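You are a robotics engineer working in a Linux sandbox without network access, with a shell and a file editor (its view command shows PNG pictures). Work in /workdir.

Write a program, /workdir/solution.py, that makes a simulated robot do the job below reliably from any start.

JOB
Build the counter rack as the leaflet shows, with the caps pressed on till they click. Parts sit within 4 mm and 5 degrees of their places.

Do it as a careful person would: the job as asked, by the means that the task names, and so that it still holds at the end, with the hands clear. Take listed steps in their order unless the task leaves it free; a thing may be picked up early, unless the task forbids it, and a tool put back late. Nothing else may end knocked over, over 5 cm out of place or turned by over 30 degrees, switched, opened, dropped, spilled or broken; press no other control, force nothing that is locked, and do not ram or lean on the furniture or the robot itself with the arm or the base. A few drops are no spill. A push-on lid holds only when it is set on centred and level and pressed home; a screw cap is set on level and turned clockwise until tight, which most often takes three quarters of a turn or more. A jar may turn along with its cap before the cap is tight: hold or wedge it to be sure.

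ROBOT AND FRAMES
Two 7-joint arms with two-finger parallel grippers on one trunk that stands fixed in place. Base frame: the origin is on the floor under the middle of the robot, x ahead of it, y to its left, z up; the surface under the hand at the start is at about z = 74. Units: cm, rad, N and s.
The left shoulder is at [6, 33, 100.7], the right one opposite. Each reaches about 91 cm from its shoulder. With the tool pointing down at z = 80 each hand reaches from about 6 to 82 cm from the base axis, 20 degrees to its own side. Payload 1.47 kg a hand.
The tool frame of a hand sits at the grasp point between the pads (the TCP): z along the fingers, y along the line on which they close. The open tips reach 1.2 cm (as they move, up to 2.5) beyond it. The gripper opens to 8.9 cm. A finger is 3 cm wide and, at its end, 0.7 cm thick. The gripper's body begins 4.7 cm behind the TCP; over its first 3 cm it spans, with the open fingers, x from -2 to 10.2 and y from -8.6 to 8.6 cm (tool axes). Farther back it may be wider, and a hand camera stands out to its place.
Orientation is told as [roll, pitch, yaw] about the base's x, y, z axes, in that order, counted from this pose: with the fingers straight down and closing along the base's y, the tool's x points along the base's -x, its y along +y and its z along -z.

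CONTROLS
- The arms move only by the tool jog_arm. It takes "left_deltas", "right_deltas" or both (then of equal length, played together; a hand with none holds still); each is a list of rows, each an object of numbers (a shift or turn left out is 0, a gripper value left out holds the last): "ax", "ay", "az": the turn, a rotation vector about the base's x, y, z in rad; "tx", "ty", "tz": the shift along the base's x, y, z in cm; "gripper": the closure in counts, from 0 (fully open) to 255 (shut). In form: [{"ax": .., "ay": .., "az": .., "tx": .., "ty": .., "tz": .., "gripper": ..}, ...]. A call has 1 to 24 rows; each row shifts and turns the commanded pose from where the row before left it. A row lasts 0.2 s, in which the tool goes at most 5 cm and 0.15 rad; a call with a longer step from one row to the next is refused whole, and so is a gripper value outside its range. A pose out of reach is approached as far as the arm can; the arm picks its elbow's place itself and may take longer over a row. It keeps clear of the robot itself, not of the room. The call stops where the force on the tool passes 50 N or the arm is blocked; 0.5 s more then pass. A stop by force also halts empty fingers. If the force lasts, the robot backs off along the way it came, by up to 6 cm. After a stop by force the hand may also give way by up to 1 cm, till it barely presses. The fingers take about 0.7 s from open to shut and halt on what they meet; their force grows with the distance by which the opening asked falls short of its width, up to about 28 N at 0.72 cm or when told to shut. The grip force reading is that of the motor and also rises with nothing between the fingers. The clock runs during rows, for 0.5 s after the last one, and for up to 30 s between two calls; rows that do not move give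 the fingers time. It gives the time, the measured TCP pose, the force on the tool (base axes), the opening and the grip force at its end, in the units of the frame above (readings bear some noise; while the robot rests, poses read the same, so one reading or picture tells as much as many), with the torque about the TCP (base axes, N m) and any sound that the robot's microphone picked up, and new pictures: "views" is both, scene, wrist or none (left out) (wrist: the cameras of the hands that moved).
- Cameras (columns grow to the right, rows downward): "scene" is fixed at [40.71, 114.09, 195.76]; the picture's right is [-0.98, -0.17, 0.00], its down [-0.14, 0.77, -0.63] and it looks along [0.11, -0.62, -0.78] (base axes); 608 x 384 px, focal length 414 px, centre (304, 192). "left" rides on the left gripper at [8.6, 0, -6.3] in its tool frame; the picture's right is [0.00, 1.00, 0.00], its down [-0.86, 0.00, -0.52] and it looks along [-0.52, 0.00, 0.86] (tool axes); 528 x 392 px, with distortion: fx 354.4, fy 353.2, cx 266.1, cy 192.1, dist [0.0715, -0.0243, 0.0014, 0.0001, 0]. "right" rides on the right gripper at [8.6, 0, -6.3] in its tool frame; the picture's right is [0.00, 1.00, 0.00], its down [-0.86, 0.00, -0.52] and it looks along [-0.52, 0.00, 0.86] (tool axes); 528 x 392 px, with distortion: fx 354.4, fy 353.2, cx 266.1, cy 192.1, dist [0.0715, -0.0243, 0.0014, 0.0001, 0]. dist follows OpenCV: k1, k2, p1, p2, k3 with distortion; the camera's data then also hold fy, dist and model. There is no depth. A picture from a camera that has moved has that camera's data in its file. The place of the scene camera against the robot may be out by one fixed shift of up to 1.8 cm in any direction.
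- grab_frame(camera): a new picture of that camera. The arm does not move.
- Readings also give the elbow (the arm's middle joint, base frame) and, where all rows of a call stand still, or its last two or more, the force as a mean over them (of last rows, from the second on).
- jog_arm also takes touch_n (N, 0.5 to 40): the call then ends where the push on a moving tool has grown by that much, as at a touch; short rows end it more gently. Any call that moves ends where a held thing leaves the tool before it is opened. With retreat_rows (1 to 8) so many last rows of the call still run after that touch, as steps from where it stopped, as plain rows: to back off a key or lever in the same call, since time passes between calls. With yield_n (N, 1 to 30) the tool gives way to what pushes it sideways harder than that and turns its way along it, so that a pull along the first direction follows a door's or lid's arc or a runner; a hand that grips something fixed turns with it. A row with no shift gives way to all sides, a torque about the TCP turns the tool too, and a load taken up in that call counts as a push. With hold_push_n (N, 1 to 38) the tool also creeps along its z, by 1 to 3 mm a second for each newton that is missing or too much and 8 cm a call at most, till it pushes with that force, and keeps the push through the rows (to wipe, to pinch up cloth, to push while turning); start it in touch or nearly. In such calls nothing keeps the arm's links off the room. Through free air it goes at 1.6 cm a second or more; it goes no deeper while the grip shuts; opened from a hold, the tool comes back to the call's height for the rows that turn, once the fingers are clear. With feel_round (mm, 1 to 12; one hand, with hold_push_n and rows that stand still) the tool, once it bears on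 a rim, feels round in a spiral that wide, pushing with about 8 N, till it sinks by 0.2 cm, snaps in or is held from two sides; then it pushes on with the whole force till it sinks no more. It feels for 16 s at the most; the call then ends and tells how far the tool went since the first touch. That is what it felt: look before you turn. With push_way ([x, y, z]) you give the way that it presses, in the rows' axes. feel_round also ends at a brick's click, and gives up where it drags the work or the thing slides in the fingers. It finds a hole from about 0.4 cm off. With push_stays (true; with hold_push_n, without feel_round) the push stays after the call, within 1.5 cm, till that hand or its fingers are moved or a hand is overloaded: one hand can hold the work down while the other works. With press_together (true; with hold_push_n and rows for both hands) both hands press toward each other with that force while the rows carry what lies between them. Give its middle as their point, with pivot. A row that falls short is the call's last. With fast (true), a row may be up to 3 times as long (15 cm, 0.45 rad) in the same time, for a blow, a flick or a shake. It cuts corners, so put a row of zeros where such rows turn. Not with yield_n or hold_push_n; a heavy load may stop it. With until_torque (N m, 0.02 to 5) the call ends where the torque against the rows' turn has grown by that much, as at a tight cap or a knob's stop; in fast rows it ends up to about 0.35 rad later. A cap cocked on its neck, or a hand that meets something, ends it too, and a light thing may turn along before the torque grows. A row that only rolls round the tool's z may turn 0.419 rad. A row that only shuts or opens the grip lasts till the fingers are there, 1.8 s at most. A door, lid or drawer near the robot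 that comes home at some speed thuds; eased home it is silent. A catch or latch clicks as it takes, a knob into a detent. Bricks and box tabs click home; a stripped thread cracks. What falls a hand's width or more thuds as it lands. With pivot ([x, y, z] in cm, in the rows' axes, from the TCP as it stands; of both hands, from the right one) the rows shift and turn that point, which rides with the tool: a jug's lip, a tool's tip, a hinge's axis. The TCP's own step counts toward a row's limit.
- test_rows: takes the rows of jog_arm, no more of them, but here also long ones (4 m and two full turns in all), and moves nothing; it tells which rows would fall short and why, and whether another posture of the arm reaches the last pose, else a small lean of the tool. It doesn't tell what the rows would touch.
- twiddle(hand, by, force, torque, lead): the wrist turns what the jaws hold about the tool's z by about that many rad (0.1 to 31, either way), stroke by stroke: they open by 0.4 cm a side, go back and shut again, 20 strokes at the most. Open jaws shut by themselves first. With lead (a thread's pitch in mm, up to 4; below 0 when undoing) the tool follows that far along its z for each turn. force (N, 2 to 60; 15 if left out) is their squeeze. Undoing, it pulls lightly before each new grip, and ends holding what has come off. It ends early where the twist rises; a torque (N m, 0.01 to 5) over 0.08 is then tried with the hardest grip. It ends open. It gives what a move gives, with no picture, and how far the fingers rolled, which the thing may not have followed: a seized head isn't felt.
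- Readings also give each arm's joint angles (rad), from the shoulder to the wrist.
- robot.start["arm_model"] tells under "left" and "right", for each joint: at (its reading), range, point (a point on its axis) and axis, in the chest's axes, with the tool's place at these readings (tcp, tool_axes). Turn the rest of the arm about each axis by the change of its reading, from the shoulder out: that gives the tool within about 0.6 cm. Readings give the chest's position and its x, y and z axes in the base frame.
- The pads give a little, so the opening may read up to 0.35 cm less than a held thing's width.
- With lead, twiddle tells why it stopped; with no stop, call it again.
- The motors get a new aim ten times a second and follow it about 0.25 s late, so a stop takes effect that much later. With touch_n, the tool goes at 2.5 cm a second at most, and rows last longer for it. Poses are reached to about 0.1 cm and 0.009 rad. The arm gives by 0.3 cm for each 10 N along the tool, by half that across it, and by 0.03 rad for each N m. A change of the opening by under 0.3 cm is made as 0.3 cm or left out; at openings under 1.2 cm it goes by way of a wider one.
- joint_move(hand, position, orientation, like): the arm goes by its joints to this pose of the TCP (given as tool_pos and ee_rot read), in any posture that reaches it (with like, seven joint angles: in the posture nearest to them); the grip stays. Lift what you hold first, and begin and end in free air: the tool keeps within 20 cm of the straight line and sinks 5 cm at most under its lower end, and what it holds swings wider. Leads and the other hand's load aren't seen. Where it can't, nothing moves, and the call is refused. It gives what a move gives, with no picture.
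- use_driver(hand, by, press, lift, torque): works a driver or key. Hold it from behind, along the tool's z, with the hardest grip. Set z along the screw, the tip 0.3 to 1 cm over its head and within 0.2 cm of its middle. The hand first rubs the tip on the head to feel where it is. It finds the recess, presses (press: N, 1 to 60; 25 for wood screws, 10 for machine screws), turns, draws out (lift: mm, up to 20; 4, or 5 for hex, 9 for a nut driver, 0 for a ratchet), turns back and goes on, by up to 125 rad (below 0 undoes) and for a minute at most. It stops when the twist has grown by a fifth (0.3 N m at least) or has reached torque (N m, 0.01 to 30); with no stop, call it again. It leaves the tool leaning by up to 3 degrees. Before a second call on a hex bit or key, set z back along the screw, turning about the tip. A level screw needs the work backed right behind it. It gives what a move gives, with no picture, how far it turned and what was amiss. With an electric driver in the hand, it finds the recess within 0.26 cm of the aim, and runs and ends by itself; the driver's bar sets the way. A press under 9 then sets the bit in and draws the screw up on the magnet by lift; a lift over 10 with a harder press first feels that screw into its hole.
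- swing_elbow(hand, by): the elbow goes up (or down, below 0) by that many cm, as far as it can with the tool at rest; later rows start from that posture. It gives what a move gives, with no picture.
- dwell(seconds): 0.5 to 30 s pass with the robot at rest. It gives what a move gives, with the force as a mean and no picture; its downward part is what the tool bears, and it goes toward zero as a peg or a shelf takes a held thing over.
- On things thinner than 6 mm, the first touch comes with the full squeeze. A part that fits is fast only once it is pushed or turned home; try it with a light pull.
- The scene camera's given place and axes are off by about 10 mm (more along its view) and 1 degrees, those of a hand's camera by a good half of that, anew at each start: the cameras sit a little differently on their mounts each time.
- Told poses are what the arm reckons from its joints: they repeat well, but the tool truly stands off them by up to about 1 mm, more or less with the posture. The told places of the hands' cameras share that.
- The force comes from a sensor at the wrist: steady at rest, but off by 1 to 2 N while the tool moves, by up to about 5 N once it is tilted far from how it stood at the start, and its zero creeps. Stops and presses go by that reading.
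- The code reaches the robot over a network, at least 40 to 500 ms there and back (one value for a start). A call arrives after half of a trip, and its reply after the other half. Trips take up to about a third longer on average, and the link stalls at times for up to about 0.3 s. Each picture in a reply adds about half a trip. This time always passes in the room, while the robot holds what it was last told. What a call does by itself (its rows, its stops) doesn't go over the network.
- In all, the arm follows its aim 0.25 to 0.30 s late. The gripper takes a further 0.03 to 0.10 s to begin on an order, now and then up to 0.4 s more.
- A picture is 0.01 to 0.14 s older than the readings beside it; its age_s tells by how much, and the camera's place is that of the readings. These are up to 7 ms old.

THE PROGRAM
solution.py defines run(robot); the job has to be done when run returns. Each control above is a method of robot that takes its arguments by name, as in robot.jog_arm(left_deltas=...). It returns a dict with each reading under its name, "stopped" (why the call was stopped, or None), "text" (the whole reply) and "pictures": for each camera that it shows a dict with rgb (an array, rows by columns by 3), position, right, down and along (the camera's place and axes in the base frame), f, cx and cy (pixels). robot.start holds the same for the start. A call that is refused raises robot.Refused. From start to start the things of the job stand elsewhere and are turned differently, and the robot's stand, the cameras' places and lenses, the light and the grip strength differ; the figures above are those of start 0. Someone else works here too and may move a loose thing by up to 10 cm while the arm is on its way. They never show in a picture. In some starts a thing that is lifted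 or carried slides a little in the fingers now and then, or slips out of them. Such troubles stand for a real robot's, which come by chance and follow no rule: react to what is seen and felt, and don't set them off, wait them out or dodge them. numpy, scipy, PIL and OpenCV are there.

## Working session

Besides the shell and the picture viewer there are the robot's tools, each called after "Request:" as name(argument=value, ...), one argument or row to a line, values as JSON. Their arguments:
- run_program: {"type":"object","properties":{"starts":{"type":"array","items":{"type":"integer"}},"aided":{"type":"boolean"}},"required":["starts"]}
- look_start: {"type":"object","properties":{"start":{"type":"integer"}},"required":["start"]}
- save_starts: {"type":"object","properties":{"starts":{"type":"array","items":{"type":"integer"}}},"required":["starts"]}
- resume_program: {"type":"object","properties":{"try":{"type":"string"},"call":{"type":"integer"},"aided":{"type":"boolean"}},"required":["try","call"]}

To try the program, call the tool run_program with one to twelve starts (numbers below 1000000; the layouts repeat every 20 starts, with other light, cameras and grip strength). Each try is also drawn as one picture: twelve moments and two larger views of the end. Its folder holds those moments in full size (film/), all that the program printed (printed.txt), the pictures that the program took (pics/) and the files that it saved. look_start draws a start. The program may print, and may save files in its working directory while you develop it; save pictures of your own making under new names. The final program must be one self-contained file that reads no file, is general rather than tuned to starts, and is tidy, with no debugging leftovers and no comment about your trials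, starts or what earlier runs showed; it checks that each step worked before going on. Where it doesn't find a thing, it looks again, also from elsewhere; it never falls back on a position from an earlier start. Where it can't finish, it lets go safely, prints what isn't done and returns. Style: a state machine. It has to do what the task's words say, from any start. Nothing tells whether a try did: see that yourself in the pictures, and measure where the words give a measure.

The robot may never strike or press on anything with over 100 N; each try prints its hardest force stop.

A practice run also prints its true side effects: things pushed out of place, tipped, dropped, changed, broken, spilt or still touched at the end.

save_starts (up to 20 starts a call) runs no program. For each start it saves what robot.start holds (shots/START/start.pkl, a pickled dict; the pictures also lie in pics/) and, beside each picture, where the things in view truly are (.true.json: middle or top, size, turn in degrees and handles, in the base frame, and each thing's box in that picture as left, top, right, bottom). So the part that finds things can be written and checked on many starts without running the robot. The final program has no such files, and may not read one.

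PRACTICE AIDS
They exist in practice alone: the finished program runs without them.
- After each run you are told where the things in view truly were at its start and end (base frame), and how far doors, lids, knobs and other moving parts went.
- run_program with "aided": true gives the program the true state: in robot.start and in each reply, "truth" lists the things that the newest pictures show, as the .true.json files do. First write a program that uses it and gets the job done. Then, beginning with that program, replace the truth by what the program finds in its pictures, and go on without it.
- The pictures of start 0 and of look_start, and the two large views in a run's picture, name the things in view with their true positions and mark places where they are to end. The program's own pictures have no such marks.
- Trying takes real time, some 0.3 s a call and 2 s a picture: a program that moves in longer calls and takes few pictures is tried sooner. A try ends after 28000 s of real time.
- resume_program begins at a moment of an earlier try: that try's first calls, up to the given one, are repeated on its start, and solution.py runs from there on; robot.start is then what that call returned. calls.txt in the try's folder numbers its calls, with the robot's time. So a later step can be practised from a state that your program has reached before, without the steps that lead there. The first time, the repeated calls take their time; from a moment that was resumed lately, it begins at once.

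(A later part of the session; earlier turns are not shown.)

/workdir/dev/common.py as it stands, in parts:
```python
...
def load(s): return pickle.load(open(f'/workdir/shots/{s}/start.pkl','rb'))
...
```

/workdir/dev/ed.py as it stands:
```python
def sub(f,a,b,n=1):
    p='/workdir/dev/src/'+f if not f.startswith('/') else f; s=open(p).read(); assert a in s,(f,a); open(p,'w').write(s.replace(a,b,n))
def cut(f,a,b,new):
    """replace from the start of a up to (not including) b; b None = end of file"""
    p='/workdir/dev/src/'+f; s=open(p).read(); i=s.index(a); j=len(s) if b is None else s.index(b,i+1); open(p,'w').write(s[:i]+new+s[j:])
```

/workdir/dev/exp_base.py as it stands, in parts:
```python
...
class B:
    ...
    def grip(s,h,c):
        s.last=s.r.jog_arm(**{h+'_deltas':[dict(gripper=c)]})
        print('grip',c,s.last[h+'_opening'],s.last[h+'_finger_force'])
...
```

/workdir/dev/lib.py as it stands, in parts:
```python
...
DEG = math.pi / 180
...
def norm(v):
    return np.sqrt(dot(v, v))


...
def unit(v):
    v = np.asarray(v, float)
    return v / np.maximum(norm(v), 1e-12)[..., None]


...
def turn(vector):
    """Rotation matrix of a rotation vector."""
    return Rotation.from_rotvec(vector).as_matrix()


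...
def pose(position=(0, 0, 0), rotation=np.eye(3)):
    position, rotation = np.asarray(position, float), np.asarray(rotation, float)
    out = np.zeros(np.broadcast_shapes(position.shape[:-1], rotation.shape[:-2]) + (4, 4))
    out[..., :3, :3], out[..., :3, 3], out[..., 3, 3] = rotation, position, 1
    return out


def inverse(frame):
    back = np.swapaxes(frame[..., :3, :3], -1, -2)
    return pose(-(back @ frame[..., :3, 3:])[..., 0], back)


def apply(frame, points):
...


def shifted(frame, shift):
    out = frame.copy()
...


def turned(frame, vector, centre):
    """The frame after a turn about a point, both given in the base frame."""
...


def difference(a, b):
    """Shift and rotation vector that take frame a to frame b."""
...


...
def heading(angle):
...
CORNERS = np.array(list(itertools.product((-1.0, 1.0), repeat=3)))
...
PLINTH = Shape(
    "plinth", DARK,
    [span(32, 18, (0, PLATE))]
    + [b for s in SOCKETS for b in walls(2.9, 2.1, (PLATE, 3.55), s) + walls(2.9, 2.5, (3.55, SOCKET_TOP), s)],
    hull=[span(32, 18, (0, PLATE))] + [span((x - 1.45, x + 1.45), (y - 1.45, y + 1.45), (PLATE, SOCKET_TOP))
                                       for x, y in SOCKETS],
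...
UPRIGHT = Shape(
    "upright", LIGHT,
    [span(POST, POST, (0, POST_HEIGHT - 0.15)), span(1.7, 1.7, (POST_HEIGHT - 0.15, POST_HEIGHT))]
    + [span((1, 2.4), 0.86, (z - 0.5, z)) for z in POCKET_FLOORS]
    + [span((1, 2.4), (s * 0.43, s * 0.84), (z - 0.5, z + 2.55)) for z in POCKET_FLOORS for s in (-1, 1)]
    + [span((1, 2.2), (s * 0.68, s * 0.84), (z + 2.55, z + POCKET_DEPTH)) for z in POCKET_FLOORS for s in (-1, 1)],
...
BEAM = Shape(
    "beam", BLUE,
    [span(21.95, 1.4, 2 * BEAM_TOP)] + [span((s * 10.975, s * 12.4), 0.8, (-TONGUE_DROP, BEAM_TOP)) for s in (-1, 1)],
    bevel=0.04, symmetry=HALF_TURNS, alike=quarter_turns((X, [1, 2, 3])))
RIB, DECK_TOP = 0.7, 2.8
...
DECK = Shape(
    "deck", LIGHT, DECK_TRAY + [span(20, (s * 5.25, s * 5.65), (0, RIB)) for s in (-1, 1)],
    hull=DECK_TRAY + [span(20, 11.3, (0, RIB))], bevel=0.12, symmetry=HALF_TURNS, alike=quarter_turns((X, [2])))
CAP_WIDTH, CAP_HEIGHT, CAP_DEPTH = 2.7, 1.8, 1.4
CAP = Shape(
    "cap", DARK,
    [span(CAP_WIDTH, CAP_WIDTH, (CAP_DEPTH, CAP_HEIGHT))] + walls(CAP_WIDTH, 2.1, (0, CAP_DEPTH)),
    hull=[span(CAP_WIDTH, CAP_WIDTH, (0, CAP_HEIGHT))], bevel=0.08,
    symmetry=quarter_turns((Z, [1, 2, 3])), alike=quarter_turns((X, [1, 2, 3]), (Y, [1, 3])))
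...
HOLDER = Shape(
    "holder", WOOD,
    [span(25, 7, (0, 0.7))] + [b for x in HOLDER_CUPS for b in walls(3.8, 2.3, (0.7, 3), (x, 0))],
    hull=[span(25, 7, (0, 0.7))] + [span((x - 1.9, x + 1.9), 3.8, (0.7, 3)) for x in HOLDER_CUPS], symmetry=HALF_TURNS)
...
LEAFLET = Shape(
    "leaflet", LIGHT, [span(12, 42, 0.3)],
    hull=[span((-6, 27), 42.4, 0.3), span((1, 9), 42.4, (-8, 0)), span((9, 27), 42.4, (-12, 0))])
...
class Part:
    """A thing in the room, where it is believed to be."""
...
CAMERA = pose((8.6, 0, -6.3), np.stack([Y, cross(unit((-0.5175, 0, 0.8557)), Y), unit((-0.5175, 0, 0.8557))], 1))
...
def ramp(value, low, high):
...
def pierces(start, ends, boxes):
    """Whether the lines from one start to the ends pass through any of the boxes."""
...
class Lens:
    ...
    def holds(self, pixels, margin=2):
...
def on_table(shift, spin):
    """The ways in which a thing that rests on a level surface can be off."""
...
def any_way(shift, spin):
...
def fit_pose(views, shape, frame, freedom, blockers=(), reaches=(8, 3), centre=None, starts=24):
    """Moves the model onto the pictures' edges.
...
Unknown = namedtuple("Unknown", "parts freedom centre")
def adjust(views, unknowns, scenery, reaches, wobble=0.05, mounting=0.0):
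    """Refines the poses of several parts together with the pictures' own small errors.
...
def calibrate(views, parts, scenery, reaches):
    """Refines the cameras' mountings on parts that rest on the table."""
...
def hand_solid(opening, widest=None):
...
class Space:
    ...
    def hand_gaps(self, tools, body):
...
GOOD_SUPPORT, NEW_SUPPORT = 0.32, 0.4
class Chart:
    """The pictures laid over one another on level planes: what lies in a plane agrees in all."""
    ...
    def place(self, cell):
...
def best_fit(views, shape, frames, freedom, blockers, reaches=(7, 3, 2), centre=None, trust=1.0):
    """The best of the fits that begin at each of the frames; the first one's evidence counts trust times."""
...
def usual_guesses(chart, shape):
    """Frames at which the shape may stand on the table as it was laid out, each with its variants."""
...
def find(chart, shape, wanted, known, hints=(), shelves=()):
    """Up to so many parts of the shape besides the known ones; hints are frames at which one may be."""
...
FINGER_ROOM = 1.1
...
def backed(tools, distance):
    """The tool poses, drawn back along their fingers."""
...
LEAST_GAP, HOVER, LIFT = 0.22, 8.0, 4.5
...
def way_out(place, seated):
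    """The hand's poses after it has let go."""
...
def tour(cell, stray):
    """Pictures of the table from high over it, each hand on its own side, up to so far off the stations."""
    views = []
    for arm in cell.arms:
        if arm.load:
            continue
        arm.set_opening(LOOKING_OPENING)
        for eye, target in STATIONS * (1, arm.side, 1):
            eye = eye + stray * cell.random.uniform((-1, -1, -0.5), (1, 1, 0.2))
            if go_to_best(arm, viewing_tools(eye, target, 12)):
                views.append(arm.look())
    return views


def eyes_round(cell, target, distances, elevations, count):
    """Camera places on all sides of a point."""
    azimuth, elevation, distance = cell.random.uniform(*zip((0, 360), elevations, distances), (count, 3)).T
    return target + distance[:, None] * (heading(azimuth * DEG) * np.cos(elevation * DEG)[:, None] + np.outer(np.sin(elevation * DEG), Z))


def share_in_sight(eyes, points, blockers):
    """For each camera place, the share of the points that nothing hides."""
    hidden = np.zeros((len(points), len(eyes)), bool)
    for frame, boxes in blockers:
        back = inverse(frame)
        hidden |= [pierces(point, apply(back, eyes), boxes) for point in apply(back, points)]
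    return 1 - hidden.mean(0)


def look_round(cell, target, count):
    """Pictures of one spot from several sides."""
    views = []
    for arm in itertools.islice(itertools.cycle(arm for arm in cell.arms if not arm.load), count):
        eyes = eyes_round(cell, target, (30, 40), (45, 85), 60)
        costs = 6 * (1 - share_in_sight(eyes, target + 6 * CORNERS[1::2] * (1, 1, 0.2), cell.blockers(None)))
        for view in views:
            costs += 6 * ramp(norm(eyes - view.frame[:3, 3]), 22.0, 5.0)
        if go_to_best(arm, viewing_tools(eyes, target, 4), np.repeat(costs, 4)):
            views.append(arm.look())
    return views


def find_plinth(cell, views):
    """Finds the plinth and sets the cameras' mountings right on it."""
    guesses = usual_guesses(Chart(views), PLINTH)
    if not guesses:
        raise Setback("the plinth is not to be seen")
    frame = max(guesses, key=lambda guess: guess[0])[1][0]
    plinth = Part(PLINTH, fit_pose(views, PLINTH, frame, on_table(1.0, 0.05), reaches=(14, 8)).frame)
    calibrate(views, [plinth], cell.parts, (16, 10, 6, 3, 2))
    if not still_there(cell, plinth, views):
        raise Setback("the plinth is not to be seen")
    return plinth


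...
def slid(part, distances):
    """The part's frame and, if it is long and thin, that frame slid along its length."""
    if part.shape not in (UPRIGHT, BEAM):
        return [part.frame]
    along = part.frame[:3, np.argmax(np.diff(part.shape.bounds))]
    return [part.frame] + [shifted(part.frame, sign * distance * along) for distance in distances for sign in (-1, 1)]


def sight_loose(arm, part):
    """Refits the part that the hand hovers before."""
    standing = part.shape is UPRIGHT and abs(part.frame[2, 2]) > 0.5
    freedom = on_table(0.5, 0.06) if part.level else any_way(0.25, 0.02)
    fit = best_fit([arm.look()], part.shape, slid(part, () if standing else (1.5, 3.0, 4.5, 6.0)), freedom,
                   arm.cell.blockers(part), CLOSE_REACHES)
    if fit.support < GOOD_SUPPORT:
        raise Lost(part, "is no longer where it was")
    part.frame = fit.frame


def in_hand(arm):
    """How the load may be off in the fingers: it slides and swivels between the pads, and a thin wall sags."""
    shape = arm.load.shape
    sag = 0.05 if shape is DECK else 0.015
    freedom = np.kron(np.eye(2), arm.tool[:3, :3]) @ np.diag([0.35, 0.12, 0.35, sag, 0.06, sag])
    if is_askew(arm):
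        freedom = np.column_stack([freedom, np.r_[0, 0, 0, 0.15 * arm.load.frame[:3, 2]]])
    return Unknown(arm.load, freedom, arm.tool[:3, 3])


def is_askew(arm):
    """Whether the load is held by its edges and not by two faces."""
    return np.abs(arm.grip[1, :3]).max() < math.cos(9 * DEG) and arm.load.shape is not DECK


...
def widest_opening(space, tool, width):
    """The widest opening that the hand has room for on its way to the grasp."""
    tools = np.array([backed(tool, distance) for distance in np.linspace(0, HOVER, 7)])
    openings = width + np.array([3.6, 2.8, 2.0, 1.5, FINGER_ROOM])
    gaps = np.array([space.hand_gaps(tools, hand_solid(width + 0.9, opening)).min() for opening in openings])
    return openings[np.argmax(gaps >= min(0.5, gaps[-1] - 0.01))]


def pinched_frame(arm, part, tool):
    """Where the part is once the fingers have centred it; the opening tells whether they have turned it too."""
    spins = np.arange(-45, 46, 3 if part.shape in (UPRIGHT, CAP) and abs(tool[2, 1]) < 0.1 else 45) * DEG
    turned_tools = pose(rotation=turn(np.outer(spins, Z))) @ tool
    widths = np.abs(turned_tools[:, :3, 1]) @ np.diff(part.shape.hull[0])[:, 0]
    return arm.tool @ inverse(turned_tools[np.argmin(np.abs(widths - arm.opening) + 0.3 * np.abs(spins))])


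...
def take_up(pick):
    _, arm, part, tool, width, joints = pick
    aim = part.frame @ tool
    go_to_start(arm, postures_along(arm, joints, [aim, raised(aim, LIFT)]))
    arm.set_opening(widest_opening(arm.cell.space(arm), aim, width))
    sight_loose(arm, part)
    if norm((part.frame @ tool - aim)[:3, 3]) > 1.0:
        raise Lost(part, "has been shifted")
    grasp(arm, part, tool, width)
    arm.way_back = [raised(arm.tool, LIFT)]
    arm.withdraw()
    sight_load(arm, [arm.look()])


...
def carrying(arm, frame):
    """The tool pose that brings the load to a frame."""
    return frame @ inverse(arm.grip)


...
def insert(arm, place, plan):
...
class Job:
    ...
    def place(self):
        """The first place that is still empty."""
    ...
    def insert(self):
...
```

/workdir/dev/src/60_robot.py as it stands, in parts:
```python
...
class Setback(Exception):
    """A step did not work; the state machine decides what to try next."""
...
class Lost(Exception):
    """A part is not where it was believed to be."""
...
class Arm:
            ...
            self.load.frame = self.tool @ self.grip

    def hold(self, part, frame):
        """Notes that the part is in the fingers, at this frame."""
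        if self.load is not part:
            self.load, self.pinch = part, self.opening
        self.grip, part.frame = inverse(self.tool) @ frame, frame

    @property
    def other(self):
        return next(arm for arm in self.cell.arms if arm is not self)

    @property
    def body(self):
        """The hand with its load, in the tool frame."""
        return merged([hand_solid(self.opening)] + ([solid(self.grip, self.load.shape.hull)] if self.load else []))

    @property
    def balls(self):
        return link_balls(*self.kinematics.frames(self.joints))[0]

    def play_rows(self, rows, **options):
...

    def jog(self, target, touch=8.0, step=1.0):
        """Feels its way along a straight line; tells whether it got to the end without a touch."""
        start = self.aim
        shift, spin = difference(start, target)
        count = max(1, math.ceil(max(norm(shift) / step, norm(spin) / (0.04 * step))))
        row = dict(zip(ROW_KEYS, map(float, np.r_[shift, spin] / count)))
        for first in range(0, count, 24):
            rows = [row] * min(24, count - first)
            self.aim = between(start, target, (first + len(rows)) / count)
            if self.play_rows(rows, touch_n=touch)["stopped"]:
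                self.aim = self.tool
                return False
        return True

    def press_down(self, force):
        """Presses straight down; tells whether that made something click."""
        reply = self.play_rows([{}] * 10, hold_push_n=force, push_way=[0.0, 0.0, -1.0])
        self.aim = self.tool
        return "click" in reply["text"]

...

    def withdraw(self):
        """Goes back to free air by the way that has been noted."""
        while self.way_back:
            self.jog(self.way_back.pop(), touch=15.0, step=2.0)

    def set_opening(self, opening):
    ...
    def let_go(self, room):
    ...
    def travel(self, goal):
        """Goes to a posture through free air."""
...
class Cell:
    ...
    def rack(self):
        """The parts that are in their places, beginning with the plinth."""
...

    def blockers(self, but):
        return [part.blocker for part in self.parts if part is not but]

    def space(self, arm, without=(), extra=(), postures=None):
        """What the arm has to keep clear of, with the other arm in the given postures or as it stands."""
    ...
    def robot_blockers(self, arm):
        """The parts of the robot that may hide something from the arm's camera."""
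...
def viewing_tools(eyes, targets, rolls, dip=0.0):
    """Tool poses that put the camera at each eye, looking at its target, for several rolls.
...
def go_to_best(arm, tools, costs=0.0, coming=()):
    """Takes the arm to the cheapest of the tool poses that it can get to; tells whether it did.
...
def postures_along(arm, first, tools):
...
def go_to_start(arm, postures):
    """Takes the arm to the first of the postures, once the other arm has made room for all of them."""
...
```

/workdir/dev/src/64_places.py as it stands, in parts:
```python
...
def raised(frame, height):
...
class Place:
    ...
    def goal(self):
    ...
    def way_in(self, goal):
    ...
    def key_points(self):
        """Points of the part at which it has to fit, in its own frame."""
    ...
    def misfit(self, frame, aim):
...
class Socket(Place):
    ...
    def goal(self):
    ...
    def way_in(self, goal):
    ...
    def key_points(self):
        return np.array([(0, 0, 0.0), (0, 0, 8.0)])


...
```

```bash
cd /workdir && cat > dev/src/70_sight.py <<'EOF'
# --------------------------------------------------------------------------------------
# Looking over the whole table
# --------------------------------------------------------------------------------------

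STATIONS = np.array([((32, 10, 128), (60, 6, 78)), ((62, 12, 126), (66, -4, 78)), ((42, 26, 134), (46, 22, 78)),
                     ((68, 26, 128), (68, 40, 78)), ((54, 66, 126), (64, 36, 78)), ((30, 44, 130), (60, 46, 78))], float)
INVENTORY = {DECK: 2, BEAM: 4, HOLDER: 1, LEAFLET: 1, UPRIGHT: 4, CAP: 4}
LOOKING_OPENING = 1.5


def clear_the_view(arm):
    if abs(arm.opening - LOOKING_OPENING) > 0.4:
        arm.set_opening(LOOKING_OPENING)


def tour(cell, stray):
    """Pictures of the table from high over it, each hand on its own side, up to so far off the stations."""
    views = []
    for arm in cell.free_arms:
        clear_the_view(arm)
        for eye, target in STATIONS * (1, arm.side, 1):
            eye = eye + stray * cell.random.uniform((-1, -1, -0.5), (1, 1, 0.2))
            if go_to_best(arm, viewing_tools(eye, target, 12)):
                views.append(arm.look())
    return views


def eyes_round(cell, target, distances, elevations, count):
    """Camera places on all sides of a point."""
    azimuth, elevation, distance = cell.random.uniform(*zip((0, 360), elevations, distances), (count, 3)).T
    return target + distance[:, None] * (heading(azimuth * DEG) * np.cos(elevation * DEG)[:, None] + np.outer(np.sin(elevation * DEG), Z))


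def share_in_sight(eyes, points, blockers):
    """For each camera place, the share of the points that nothing hides."""
    hidden = np.zeros((len(points), len(eyes)), bool)
    for frame, boxes in blockers:
        back = inverse(frame)
        hidden |= [pierces(point, apply(back, eyes), boxes) for point in apply(back, points)]
    return 1 - hidden.mean(0)


def look_round(cell, target, count, elevations=(45, 85)):
    """Pictures of one spot from several sides."""
    views = []
    for arm in itertools.islice(itertools.cycle(cell.free_arms), count):
        eyes = eyes_round(cell, target, (30, 42), elevations, 80)
        costs = 6 * (1 - share_in_sight(eyes, target + 6 * CORNERS[1::2] * (1, 1, 0.2), cell.blockers()))
        for view in views:
            costs += 6 * ramp(norm(eyes - view.frame[:3, 3]), 22.0, 5.0)
        if go_to_best(arm, viewing_tools(eyes, target, 4), np.repeat(costs, 4)):
            clear_the_view(arm)
            views.append(arm.look())
    return views


def is_seen(cell, part, views, freedom=any_way(0.05, 0.004)):
    """False if the pictures show the part's place without it."""
    fit = fit_pose(views, part.shape, part.frame, freedom, cell.blockers(part), (4, 2))
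    return fit.support > 0.8 * GOOD_SUPPORT or fit.count < 15


def find_plinth(cell, views):
    """The plinth's frame; the cameras' mountings are set right on it."""
    guesses = usual_guesses(Chart(views), PLINTH)
    if guesses:
        frame = max(guesses, key=lambda guess: guess[0])[1][0]
        plinth = Part(PLINTH, fit_pose(views, PLINTH, frame, on_table(1.0, 0.05), reaches=(14, 8)).frame)
        errors = [arm.camera.error for arm in cell.arms]
        calibrate(views, [plinth], [], (16, 10, 6, 3, 2))
        if fit_pose(views, PLINTH, plinth.frame, on_table(0.1, 0.01), reaches=(2,)).support > 0.8 * GOOD_SUPPORT:
            return plinth.frame
        for arm, error in zip(cell.arms, errors):
            arm.camera.error = error
    raise Setback("the plinth is not to be seen")


def still_there(cell, part, views):
    """Refits a loose part; false if the pictures show its place without it."""
    freedom = on_table(0.3, 0.03) if part.level else any_way(0.2, 0.02)
    fit = fit_pose(views, part.shape, part.frame, freedom, cell.blockers(part), (4, 2))
    if fit.support > GOOD_SUPPORT:
        part.frame = fit.frame
    return fit.support > 0.8 * GOOD_SUPPORT or fit.count < 15


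def missing(cell, shape):
    return INVENTORY[shape] - sum(part.shape is shape for part in cell.parts)


def take_stock(cell, views, hints=()):
    """Adds the parts that the pictures show and that were not known yet; hints are parts where they may be."""
    chart = Chart(views, tall=[part for part in cell.rack if part.shape is UPRIGHT])
    shelves = [part.frame[2, 3] + RIB + 0.3 for part in cell.rack if part.shape is DECK]
    for shape in INVENTORY:
        if missing(cell, shape):
            frames = [hint.frame for hint in hints if hint.shape is shape]
            cell.parts += find(chart, shape, missing(cell, shape), cell.parts, frames, shelves)
            if shape in (BEAM, CAP):
                calibrate(views, [part for part in cell.parts if part.level and part.shape not in (LEAFLET, HOLDER)],
                          cell.parts, (4, 2))


# --------------------------------------------------------------------------------------
# Looking at the work
# --------------------------------------------------------------------------------------

CLOSE_REACHES, SURE_SUPPORT = (16, 6, 2), 0.5
LOOKOUT_DIP = 10 * DEG


def share_in_picture(tools, points):
    """For each tool pose, the share of the points that its camera shows clear of the fingers."""
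    cameras = tools @ CAMERA
    across, down, depth = np.moveaxis((points - cameras[:, None, :3, 3]) @ cameras[:, :3, :3], -1, 0)
    return ((np.abs(across) < 0.66 * depth) & (np.abs(down + LOOKOUT_DIP * depth) < 0.32 * depth)).mean(1)


def watch(worker, points, coming=()):
    """Yields pictures of the points, taken by the free hand, each across the line of sight of the last.

    The free hand keeps out of the postures that the worker is coming to.
    """
    cell, observer, target = worker.cell, worker.other, points.mean(0)
    blockers = [*cell.blockers(worker.load), *cell.robot_blockers(observer)[1:]]
    distances = 0.9 * norm(points - target).max() + np.array([18.0, 32.0])
    eye = apply(observer.tool, CAMERA[:3, 3])
    seen = share_in_sight(eye[None], points, blockers) * share_in_picture(observer.tool[None], points)
    if seen[0] > 0.6 and norm(eye - target) < distances[1] + 4.0 and observer.opening < 2 * LOOKING_OPENING:
        yield observer.look()
    else:
        eye = apply(worker.tool, CAMERA[:3, 3])
    while True:
        eyes = eyes_round(cell, target, distances, (10, 70), 600)
        eyes = eyes[norm(eyes - observer.kinematics.shoulder) < 76]
        costs = (10 * (1 - share_in_sight(eyes, points, blockers)) + 0.1 * norm(eyes - target)
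                 + 8 * (unit(eyes - target) @ unit(eye - target)) ** 2)
        for batch in np.array_split(np.argsort(costs), 3):
            tools = viewing_tools(eyes[batch], target, 6, LOOKOUT_DIP)
            if go_to_best(observer, tools, np.repeat(costs[batch], 6) + 10 * (1 - share_in_picture(tools, points)), coming):
                break
        else:
            return
        clear_the_view(observer)
        eye = apply(observer.tool, CAMERA[:3, 3])
        yield observer.look()


def slid(part, distances):
    """The part's frame and, if it is long and thin, that frame slid along its length."""
    if part.shape not in (UPRIGHT, BEAM):
        return [part.frame]
    along = part.frame[:3, np.argmax(np.diff(part.shape.bounds))]
    return [part.frame] + [shifted(part.frame, sign * distance * along) for distance in distances for sign in (-1, 1)]


def sight_loose(arm, part):
    """Refits a part that lies before the hand."""
    standing = part.shape is UPRIGHT and abs(part.frame[2, 2]) > 0.5
    freedom = on_table(0.5, 0.06) if part.level else any_way(0.25, 0.02)
    fit = best_fit([arm.look()], part.shape, slid(part, () if standing else (1.5, 3.0, 4.5, 6.0)), freedom,
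                   arm.cell.blockers(part), CLOSE_REACHES, trust=1.1)
    if fit.support < GOOD_SUPPORT:
        raise Lost(part, "is no longer where it was")
    part.frame = fit.frame


def is_askew(arm):
    """Whether the load is held by its edges and not by two faces."""
    return np.abs(arm.grip[1, :3]).max() < math.cos(9 * DEG) and arm.load.shape is not DECK


def play_in_hand(arm):
    """How the load may be off in the fingers: it slides and swivels between the pads, and a thin wall sags."""
    sag = 0.05 if arm.load.shape is DECK else 0.015
    freedom = np.kron(np.eye(2), arm.tool[:3, :3]) @ np.diag([0.35, 0.2, 0.35, sag, 0.06, sag])
    if is_askew(arm):
        freedom = np.column_stack([freedom, np.r_[0, 0, 0, 0.15 * arm.load.frame[:3, 2]]])
    return Unknown([arm.load], freedom, arm.tool[:3, 3])


def play_of_rack(cell):
    """How the rack may be off: as a whole on the table, each upright about its foot, and each other part."""
    plinth, *others = cell.rack
    return [Unknown(cell.rack, on_table(0.2, 0.006), plinth.centre)] + [
        Unknown([part], np.diag([0, 0, 0, 0.012, 0.012, 0.02])[:, 3:], part.frame[:3, 3]) if part.shape is UPRIGHT
        else Unknown([part], any_way(0.08, 0.02 if part.shape is CAP else 0.005), part.centre) for part in others]


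def sight_rack(cell, views, wanted):
    """Refits the rack, and makes sure of the plinth and of the wanted parts."""
    adjust(views, play_of_rack(cell), cell.parts, (12, 6), wobble=0.1)
    for part in dict.fromkeys([cell.rack[0], *wanted]):
        if not is_seen(cell, part, views):
            raise Lost(part, "is no longer where it was")


def sight_load(arm, views):
    """Finds how the load sits in the fingers: much as it did, or else slid and swivelled further."""
    (part,), freedom, centre = play_in_hand(arm)

    def search(frames, trust=1.03):
        return best_fit(views, part.shape, frames, freedom, arm.cell.blockers(part), CLOSE_REACHES, centre, trust)

    fit = search(slid(part, (0.8, 1.6)))
    if fit.support < SURE_SUPPORT:
        fit = search([fit.frame] + [shifted(turned(part.frame, angle * DEG * arm.tool[:3, 1], centre), arm.tool[:3, :3] @ shift)
                                    for angle in range(-40, 41, 8) for shift in 1.2 * np.array([0 * X, X, -X, Z, -Z])])
    if part.shape is UPRIGHT:
        fit = search([fit.frame @ alike for alike in UPRIGHT.alike], trust=1.06)
    if fit.support < GOOD_SUPPORT:
        raise Setback(f"the {part.shape.name} is not to be seen in the fingers")
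    arm.hold(part, fit.frame)


def sight_work(arm, points, bearers=(), coming=()):
    """Refits the load together with the parts that are to bear it; tells whether the free hand had a view."""
    cell, views = arm.cell, list(itertools.islice(watch(arm, points, coming), 2))
    if views:
        if bearers:
            sight_rack(cell, views, bearers)
        sight_load(arm, views)
        adjust([*views, arm.look()], [play_in_hand(arm), *(play_of_rack(cell) if bearers else ())], cell.parts, (8, 4, 2), wobble=0.15)
        arm.hold(arm.load, arm.load.frame)
    return bool(views)


def sight_seated(cell, place, views):
    """How far the part in a place is off its seat, by these pictures."""
    part = place.part
    part.frame = place.goal()
    adjust(views, [Unknown([part], any_way(0.3, 0.03), part.centre), *play_of_rack(cell)], cell.parts, (10, 5, 2), wobble=0.15)
    return place.misfit(part.frame, place.goal()) if is_seen(cell, part, views) else np.inf
EOF
cat > dev/src/72_skills.py <<'EOF'
# --------------------------------------------------------------------------------------
# Skills: taking up, handing over, putting in place
# --------------------------------------------------------------------------------------

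SEATED = 0.4
PRESS_FORCES = (28.0, 38.0)


def widest_opening(space, tool, width):
    """The widest opening that the hand has room for on its way to the grasp."""
    tools = np.array([backed(tool, distance) for distance in np.linspace(0, HOVER, 7)])
    openings = width + np.array([3.6, 2.8, 2.0, 1.5, FINGER_ROOM])
    gaps = np.array([space.hand_gaps(tools, hand_solid(width + 0.9, opening)).min() for opening in openings])
    return openings[np.argmax(gaps >= min(0.5, gaps[-1] - 0.01))]


def pinched_frame(arm, part, tool):
    """Where the part is once the fingers have centred it; the opening tells whether they have turned it too."""
    spins = np.arange(-45, 46, 3 if part.shape in (UPRIGHT, CAP) and abs(tool[2, 1]) < 0.1 else 45) * DEG
    turned_tools = pose(rotation=turn(np.outer(spins, Z))) @ tool
    widths = np.abs(turned_tools[:, :3, 1]) @ np.diff(part.shape.hull[0])[:, 0]
    return arm.tool @ inverse(turned_tools[np.argmin(np.abs(widths - arm.opening) + 0.3 * np.abs(spins))])


def grasp(arm, part, tool, width):
    """Moves in from the hover and shuts the fingers; tells whether they hold the part."""
    opening = arm.opening
    if not all(arm.advance(backed(part.frame @ tool, distance)) for distance in (0.6 * HOVER, 0.0)):
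        return False
    arm.set_opening(0.0)
    narrowest = min(width, np.diff(part.shape.hull[0]).min() if part.shape is not CAP else CAP_WIDTH)
    if not max(0.4 * narrowest, narrowest - 0.45) < arm.opening < width + 0.5:
        arm.set_opening(opening)
        return False
    arm.hold(part, pinched_frame(arm, part, tool) if part.shape in (UPRIGHT, CAP) else arm.tool @ inverse(tool))
    return True


def take_up(pick):
    _, arm, part, tool, width, joints = pick
    aim = part.frame @ tool
    go_to_start(arm, postures_along(arm, joints, [aim, raised(aim, LIFT)]))
    arm.set_opening(widest_opening(arm.cell.space(arm), aim, width))
    sight_loose(arm, part)
    if norm((part.frame @ tool - aim)[:3, 3]) > 1.0:
        raise Lost(part, "has been shifted")
    if not grasp(arm, part, tool, width):
        raise Lost(part, "did not come between the fingers")
    arm.way_back = [raised(arm.aim, LIFT)]
    arm.withdraw()


def hand_over(giver, tool, width, postures):
    taker, part = giver.other, giver.load
    go_to_start(giver, [postures[0]])
    aim = part.frame @ tool
    sight_work(giver, apply(part.frame, part.shape.corners[:8]))
    if is_astray(aim, part.frame @ tool):
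        raise Setback(f"the {part.shape.name} has slid in the fingers")
    taker.set_opening(width + 2.0)
    taker.travel(postures[1])
    if not grasp(taker, part, tool, width):
        raise Setback(f"the {taker.name} hand did not get hold of the {part.shape.name}")
    taker.way_back = []
    giver.way_back = [backed(giver.aim, HOVER)]
    giver.let_go(2.0)
    giver.withdraw()


def is_astray(planned, needed):
    """Whether the tool would have to leave its planned pose by so much that the plan no longer holds."""
    shift, spin = difference(planned, needed)
    return norm(shift) > 2.0 or norm(spin) > 10 * DEG


class Placing:
    """Puts an arm's load into a place in the rack, while the other hand watches."""

    def __init__(self, arm, place, plan):
        self.arm, self.place, self.drop, self.part = arm, place, plan.drop, arm.load
        arm.hold(self.part, self.part.frame @ inverse(plan.symmetry))
        self.planned = [self.carrying(step.frame) for step in self.way]
        seated = self.carrying(self.end)
        self.postures = postures_along(arm, plan.joints, [*self.planned[1:], seated, *way_out(place, seated)])

    @property
    def way(self):
        return self.place.way_in(self.place.goal())

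    @property
    def end(self):
        """The frame in which the load is to be let go."""
        return raised(self.place.goal(), self.drop)

    @property
    def height(self):
        return self.part.frame[2, 3] - self.end[2, 3]

    @property
    def points(self):
        return apply(self.part.frame, self.place.key_points())

    def carrying(self, frame):
        """The tool pose that brings the load to a frame."""
        return frame @ inverse(self.arm.grip)

    def run(self, wary):
        self.bring_in(wary)
        self.seat()
        self.release()
        self.check()
        self.arm.withdraw()

    def look(self):
        if not sight_work(self.arm, self.points, [bearer.part for bearer in self.place.bearers], self.postures):
            raise Setback(f"the {self.arm.other.name} hand has no view of the {self.place.name}")

    def line_up(self, number):
        """Brings the load to this step of its way by sight; a large correction is looked at again."""
        for _ in range(3):
            self.look()
            aim = self.way[number].frame
            if is_astray(self.planned[number], self.carrying(aim)):
                raise Setback(f"the {self.part.shape.name} has slid in the fingers")
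            off = self.place.misfit(self.part.frame, aim)
            if self.arm.jog(self.carrying(aim)) and off < 0.8:
                return
        raise Setback(f"the {self.place.name} does not line up")

    def bring_in(self, wary):
        go_to_start(self.arm, self.postures)
        for number, step in enumerate(self.way):
            if number and not self.arm.advance(self.carrying(self.way[number].frame)):
                raise Setback(f"the {self.place.name} touched something on its way in")
            if step.look or wary and not number:
                self.line_up(number)

    def seat(self):
        """Lowers the load; if it catches on the way, lifts it and lines it up anew."""
        arm = self.arm
        for _ in range(3):
            arm.way_back.append(arm.aim)
            arm.jog(self.carrying(raised(self.end, 0.0 if self.drop else -0.3)), step=0.3)
            if self.settle():
                return
            arm.jog(arm.way_back.pop(), touch=15.0)
            self.line_up(-1)
        raise Setback(f"the {self.place.name} does not go in")

    def settle(self):
        """Tells whether the lowered load is in. A long part can swivel unfelt, so it is looked at."""
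        self.look()
        return self.place.misfit(self.part.frame, self.end) < SEATED + 0.05

    def release(self):
        arm = self.arm
        arm.way_back = way_out(self.place, arm.aim)[::-1]
        arm.let_go(FINGER_ROOM)
        self.record()
        arm.jog(arm.way_back.pop(), touch=15.0)

    def record(self):
        self.place.part, self.part.done, self.part.frame = self.part, True, self.place.goal()

    def check(self):
        """Makes sure that the part has stayed in its seat; before it is given up, it is looked at from another side."""
        views = [self.arm.look()]
        for view in itertools.islice(watch(self.arm, self.points, self.postures[-2:], self.part), 2):
            views.append(view)
            if sight_seated(self.arm.cell, self.place, views) < SEATED:
                self.record()
                return
        raise Lost(self.part, f"does not sit right as the {self.place.name}")


class Plugging(Placing):
    """An upright is felt into its socket."""

    def settle(self):
        if self.height > SEATED:
            self.arm.press_down(12.0, feel_round=4)
        return self.height < SEATED


class Capping(Placing):
    """A cap is felt onto its upright and pressed till it clicks. Once it is on, it is not pulled at."""

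    def settle(self):
        feeling = {"feel_round": 3} if self.height > CAP_DEPTH - 0.25 else {}
        self.place.clicked = (self.arm.press_down(PRESS_FORCES[0], **feeling)
                              or self.height < CAP_DEPTH - 0.25 and self.arm.press_down(PRESS_FORCES[1]))
        return self.place.clicked or self.height < CAP_DEPTH - 0.25


class SettingDown(Placing):
    """Sets the load down on a free spot of the table."""

    def look(self):
        sight_work(self.arm, self.points, (), self.postures)

    def settle(self):
        return self.height < 2 * SEATED

    def record(self):
        self.part.frame = self.place.goal()

    def check(self):
        sight_loose(self.arm, self.part)


def put_in(arm, place, plan, wary):
    way = SettingDown if isinstance(place, Spot) else {UPRIGHT: Plugging, CAP: Capping}.get(place.shape, Placing)
    way(arm, place, plan).run(wary)
EOF
python3 - <<'EOF'
import sys; sys.path.insert(0,'/workdir/dev')
from ed import *
sub('70_sight.py','def watch(worker, points, coming=()):\n    """Yields pictures of the points, taken by the free hand, each across the line of sight of the last.','def watch(worker, part, points, coming=()):\n    """Yields pictures of these points of a part, taken by the free hand, each across the line of sight of the last.')
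sub('70_sight.py','cell.blockers(worker.load), *cell.robot','cell.blockers(part), *cell.robot')
sub('70_sight.py','watch(arm, points, coming), 2)','watch(arm, arm.load, points, coming), 2)')
sub('72_skills.py','watch(self.arm, self.points, self.postures[-2:], self.part)','watch(self.arm, self.part, self.points, self.postures[-2:])')
sub('60_robot.py','def jog(self, target, touch=8.0, step=1.0):','def jog(self, target, touch=5.0, step=1.0):')
cut('60_robot.py','    def press_down(self, force):','    def withdraw(self):','''    def press_down(self, force, **options):
        """Presses straight down; tells whether that made something click."""
        reply = self.play_rows([{}] * 10, hold_push_n=force, push_way=[0.0, 0.0, -1.0], **options)
        self.aim = self.tool
        return "click" in reply["text"]

    def advance(self, target):
        """Jogs one step further into a tight place, and notes the way back."""
        self.way_back.append(self.aim)
        return self.jog(target)

''')
sub('60_robot.py','''    def blockers(self, but):''','''    @property
    def free_arms(self):
        return [arm for arm in self.arms if not arm.load]

    def blockers(self, but=None):''')
sub('64_places.py','np.array([(0, 0, 0.0), (0, 0, 8.0)])','np.array([(0, 0, 0.0), (0, 0, 8.0), (2.0, 0, 4.0)])')
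EOF
```

```text
(no output)
```

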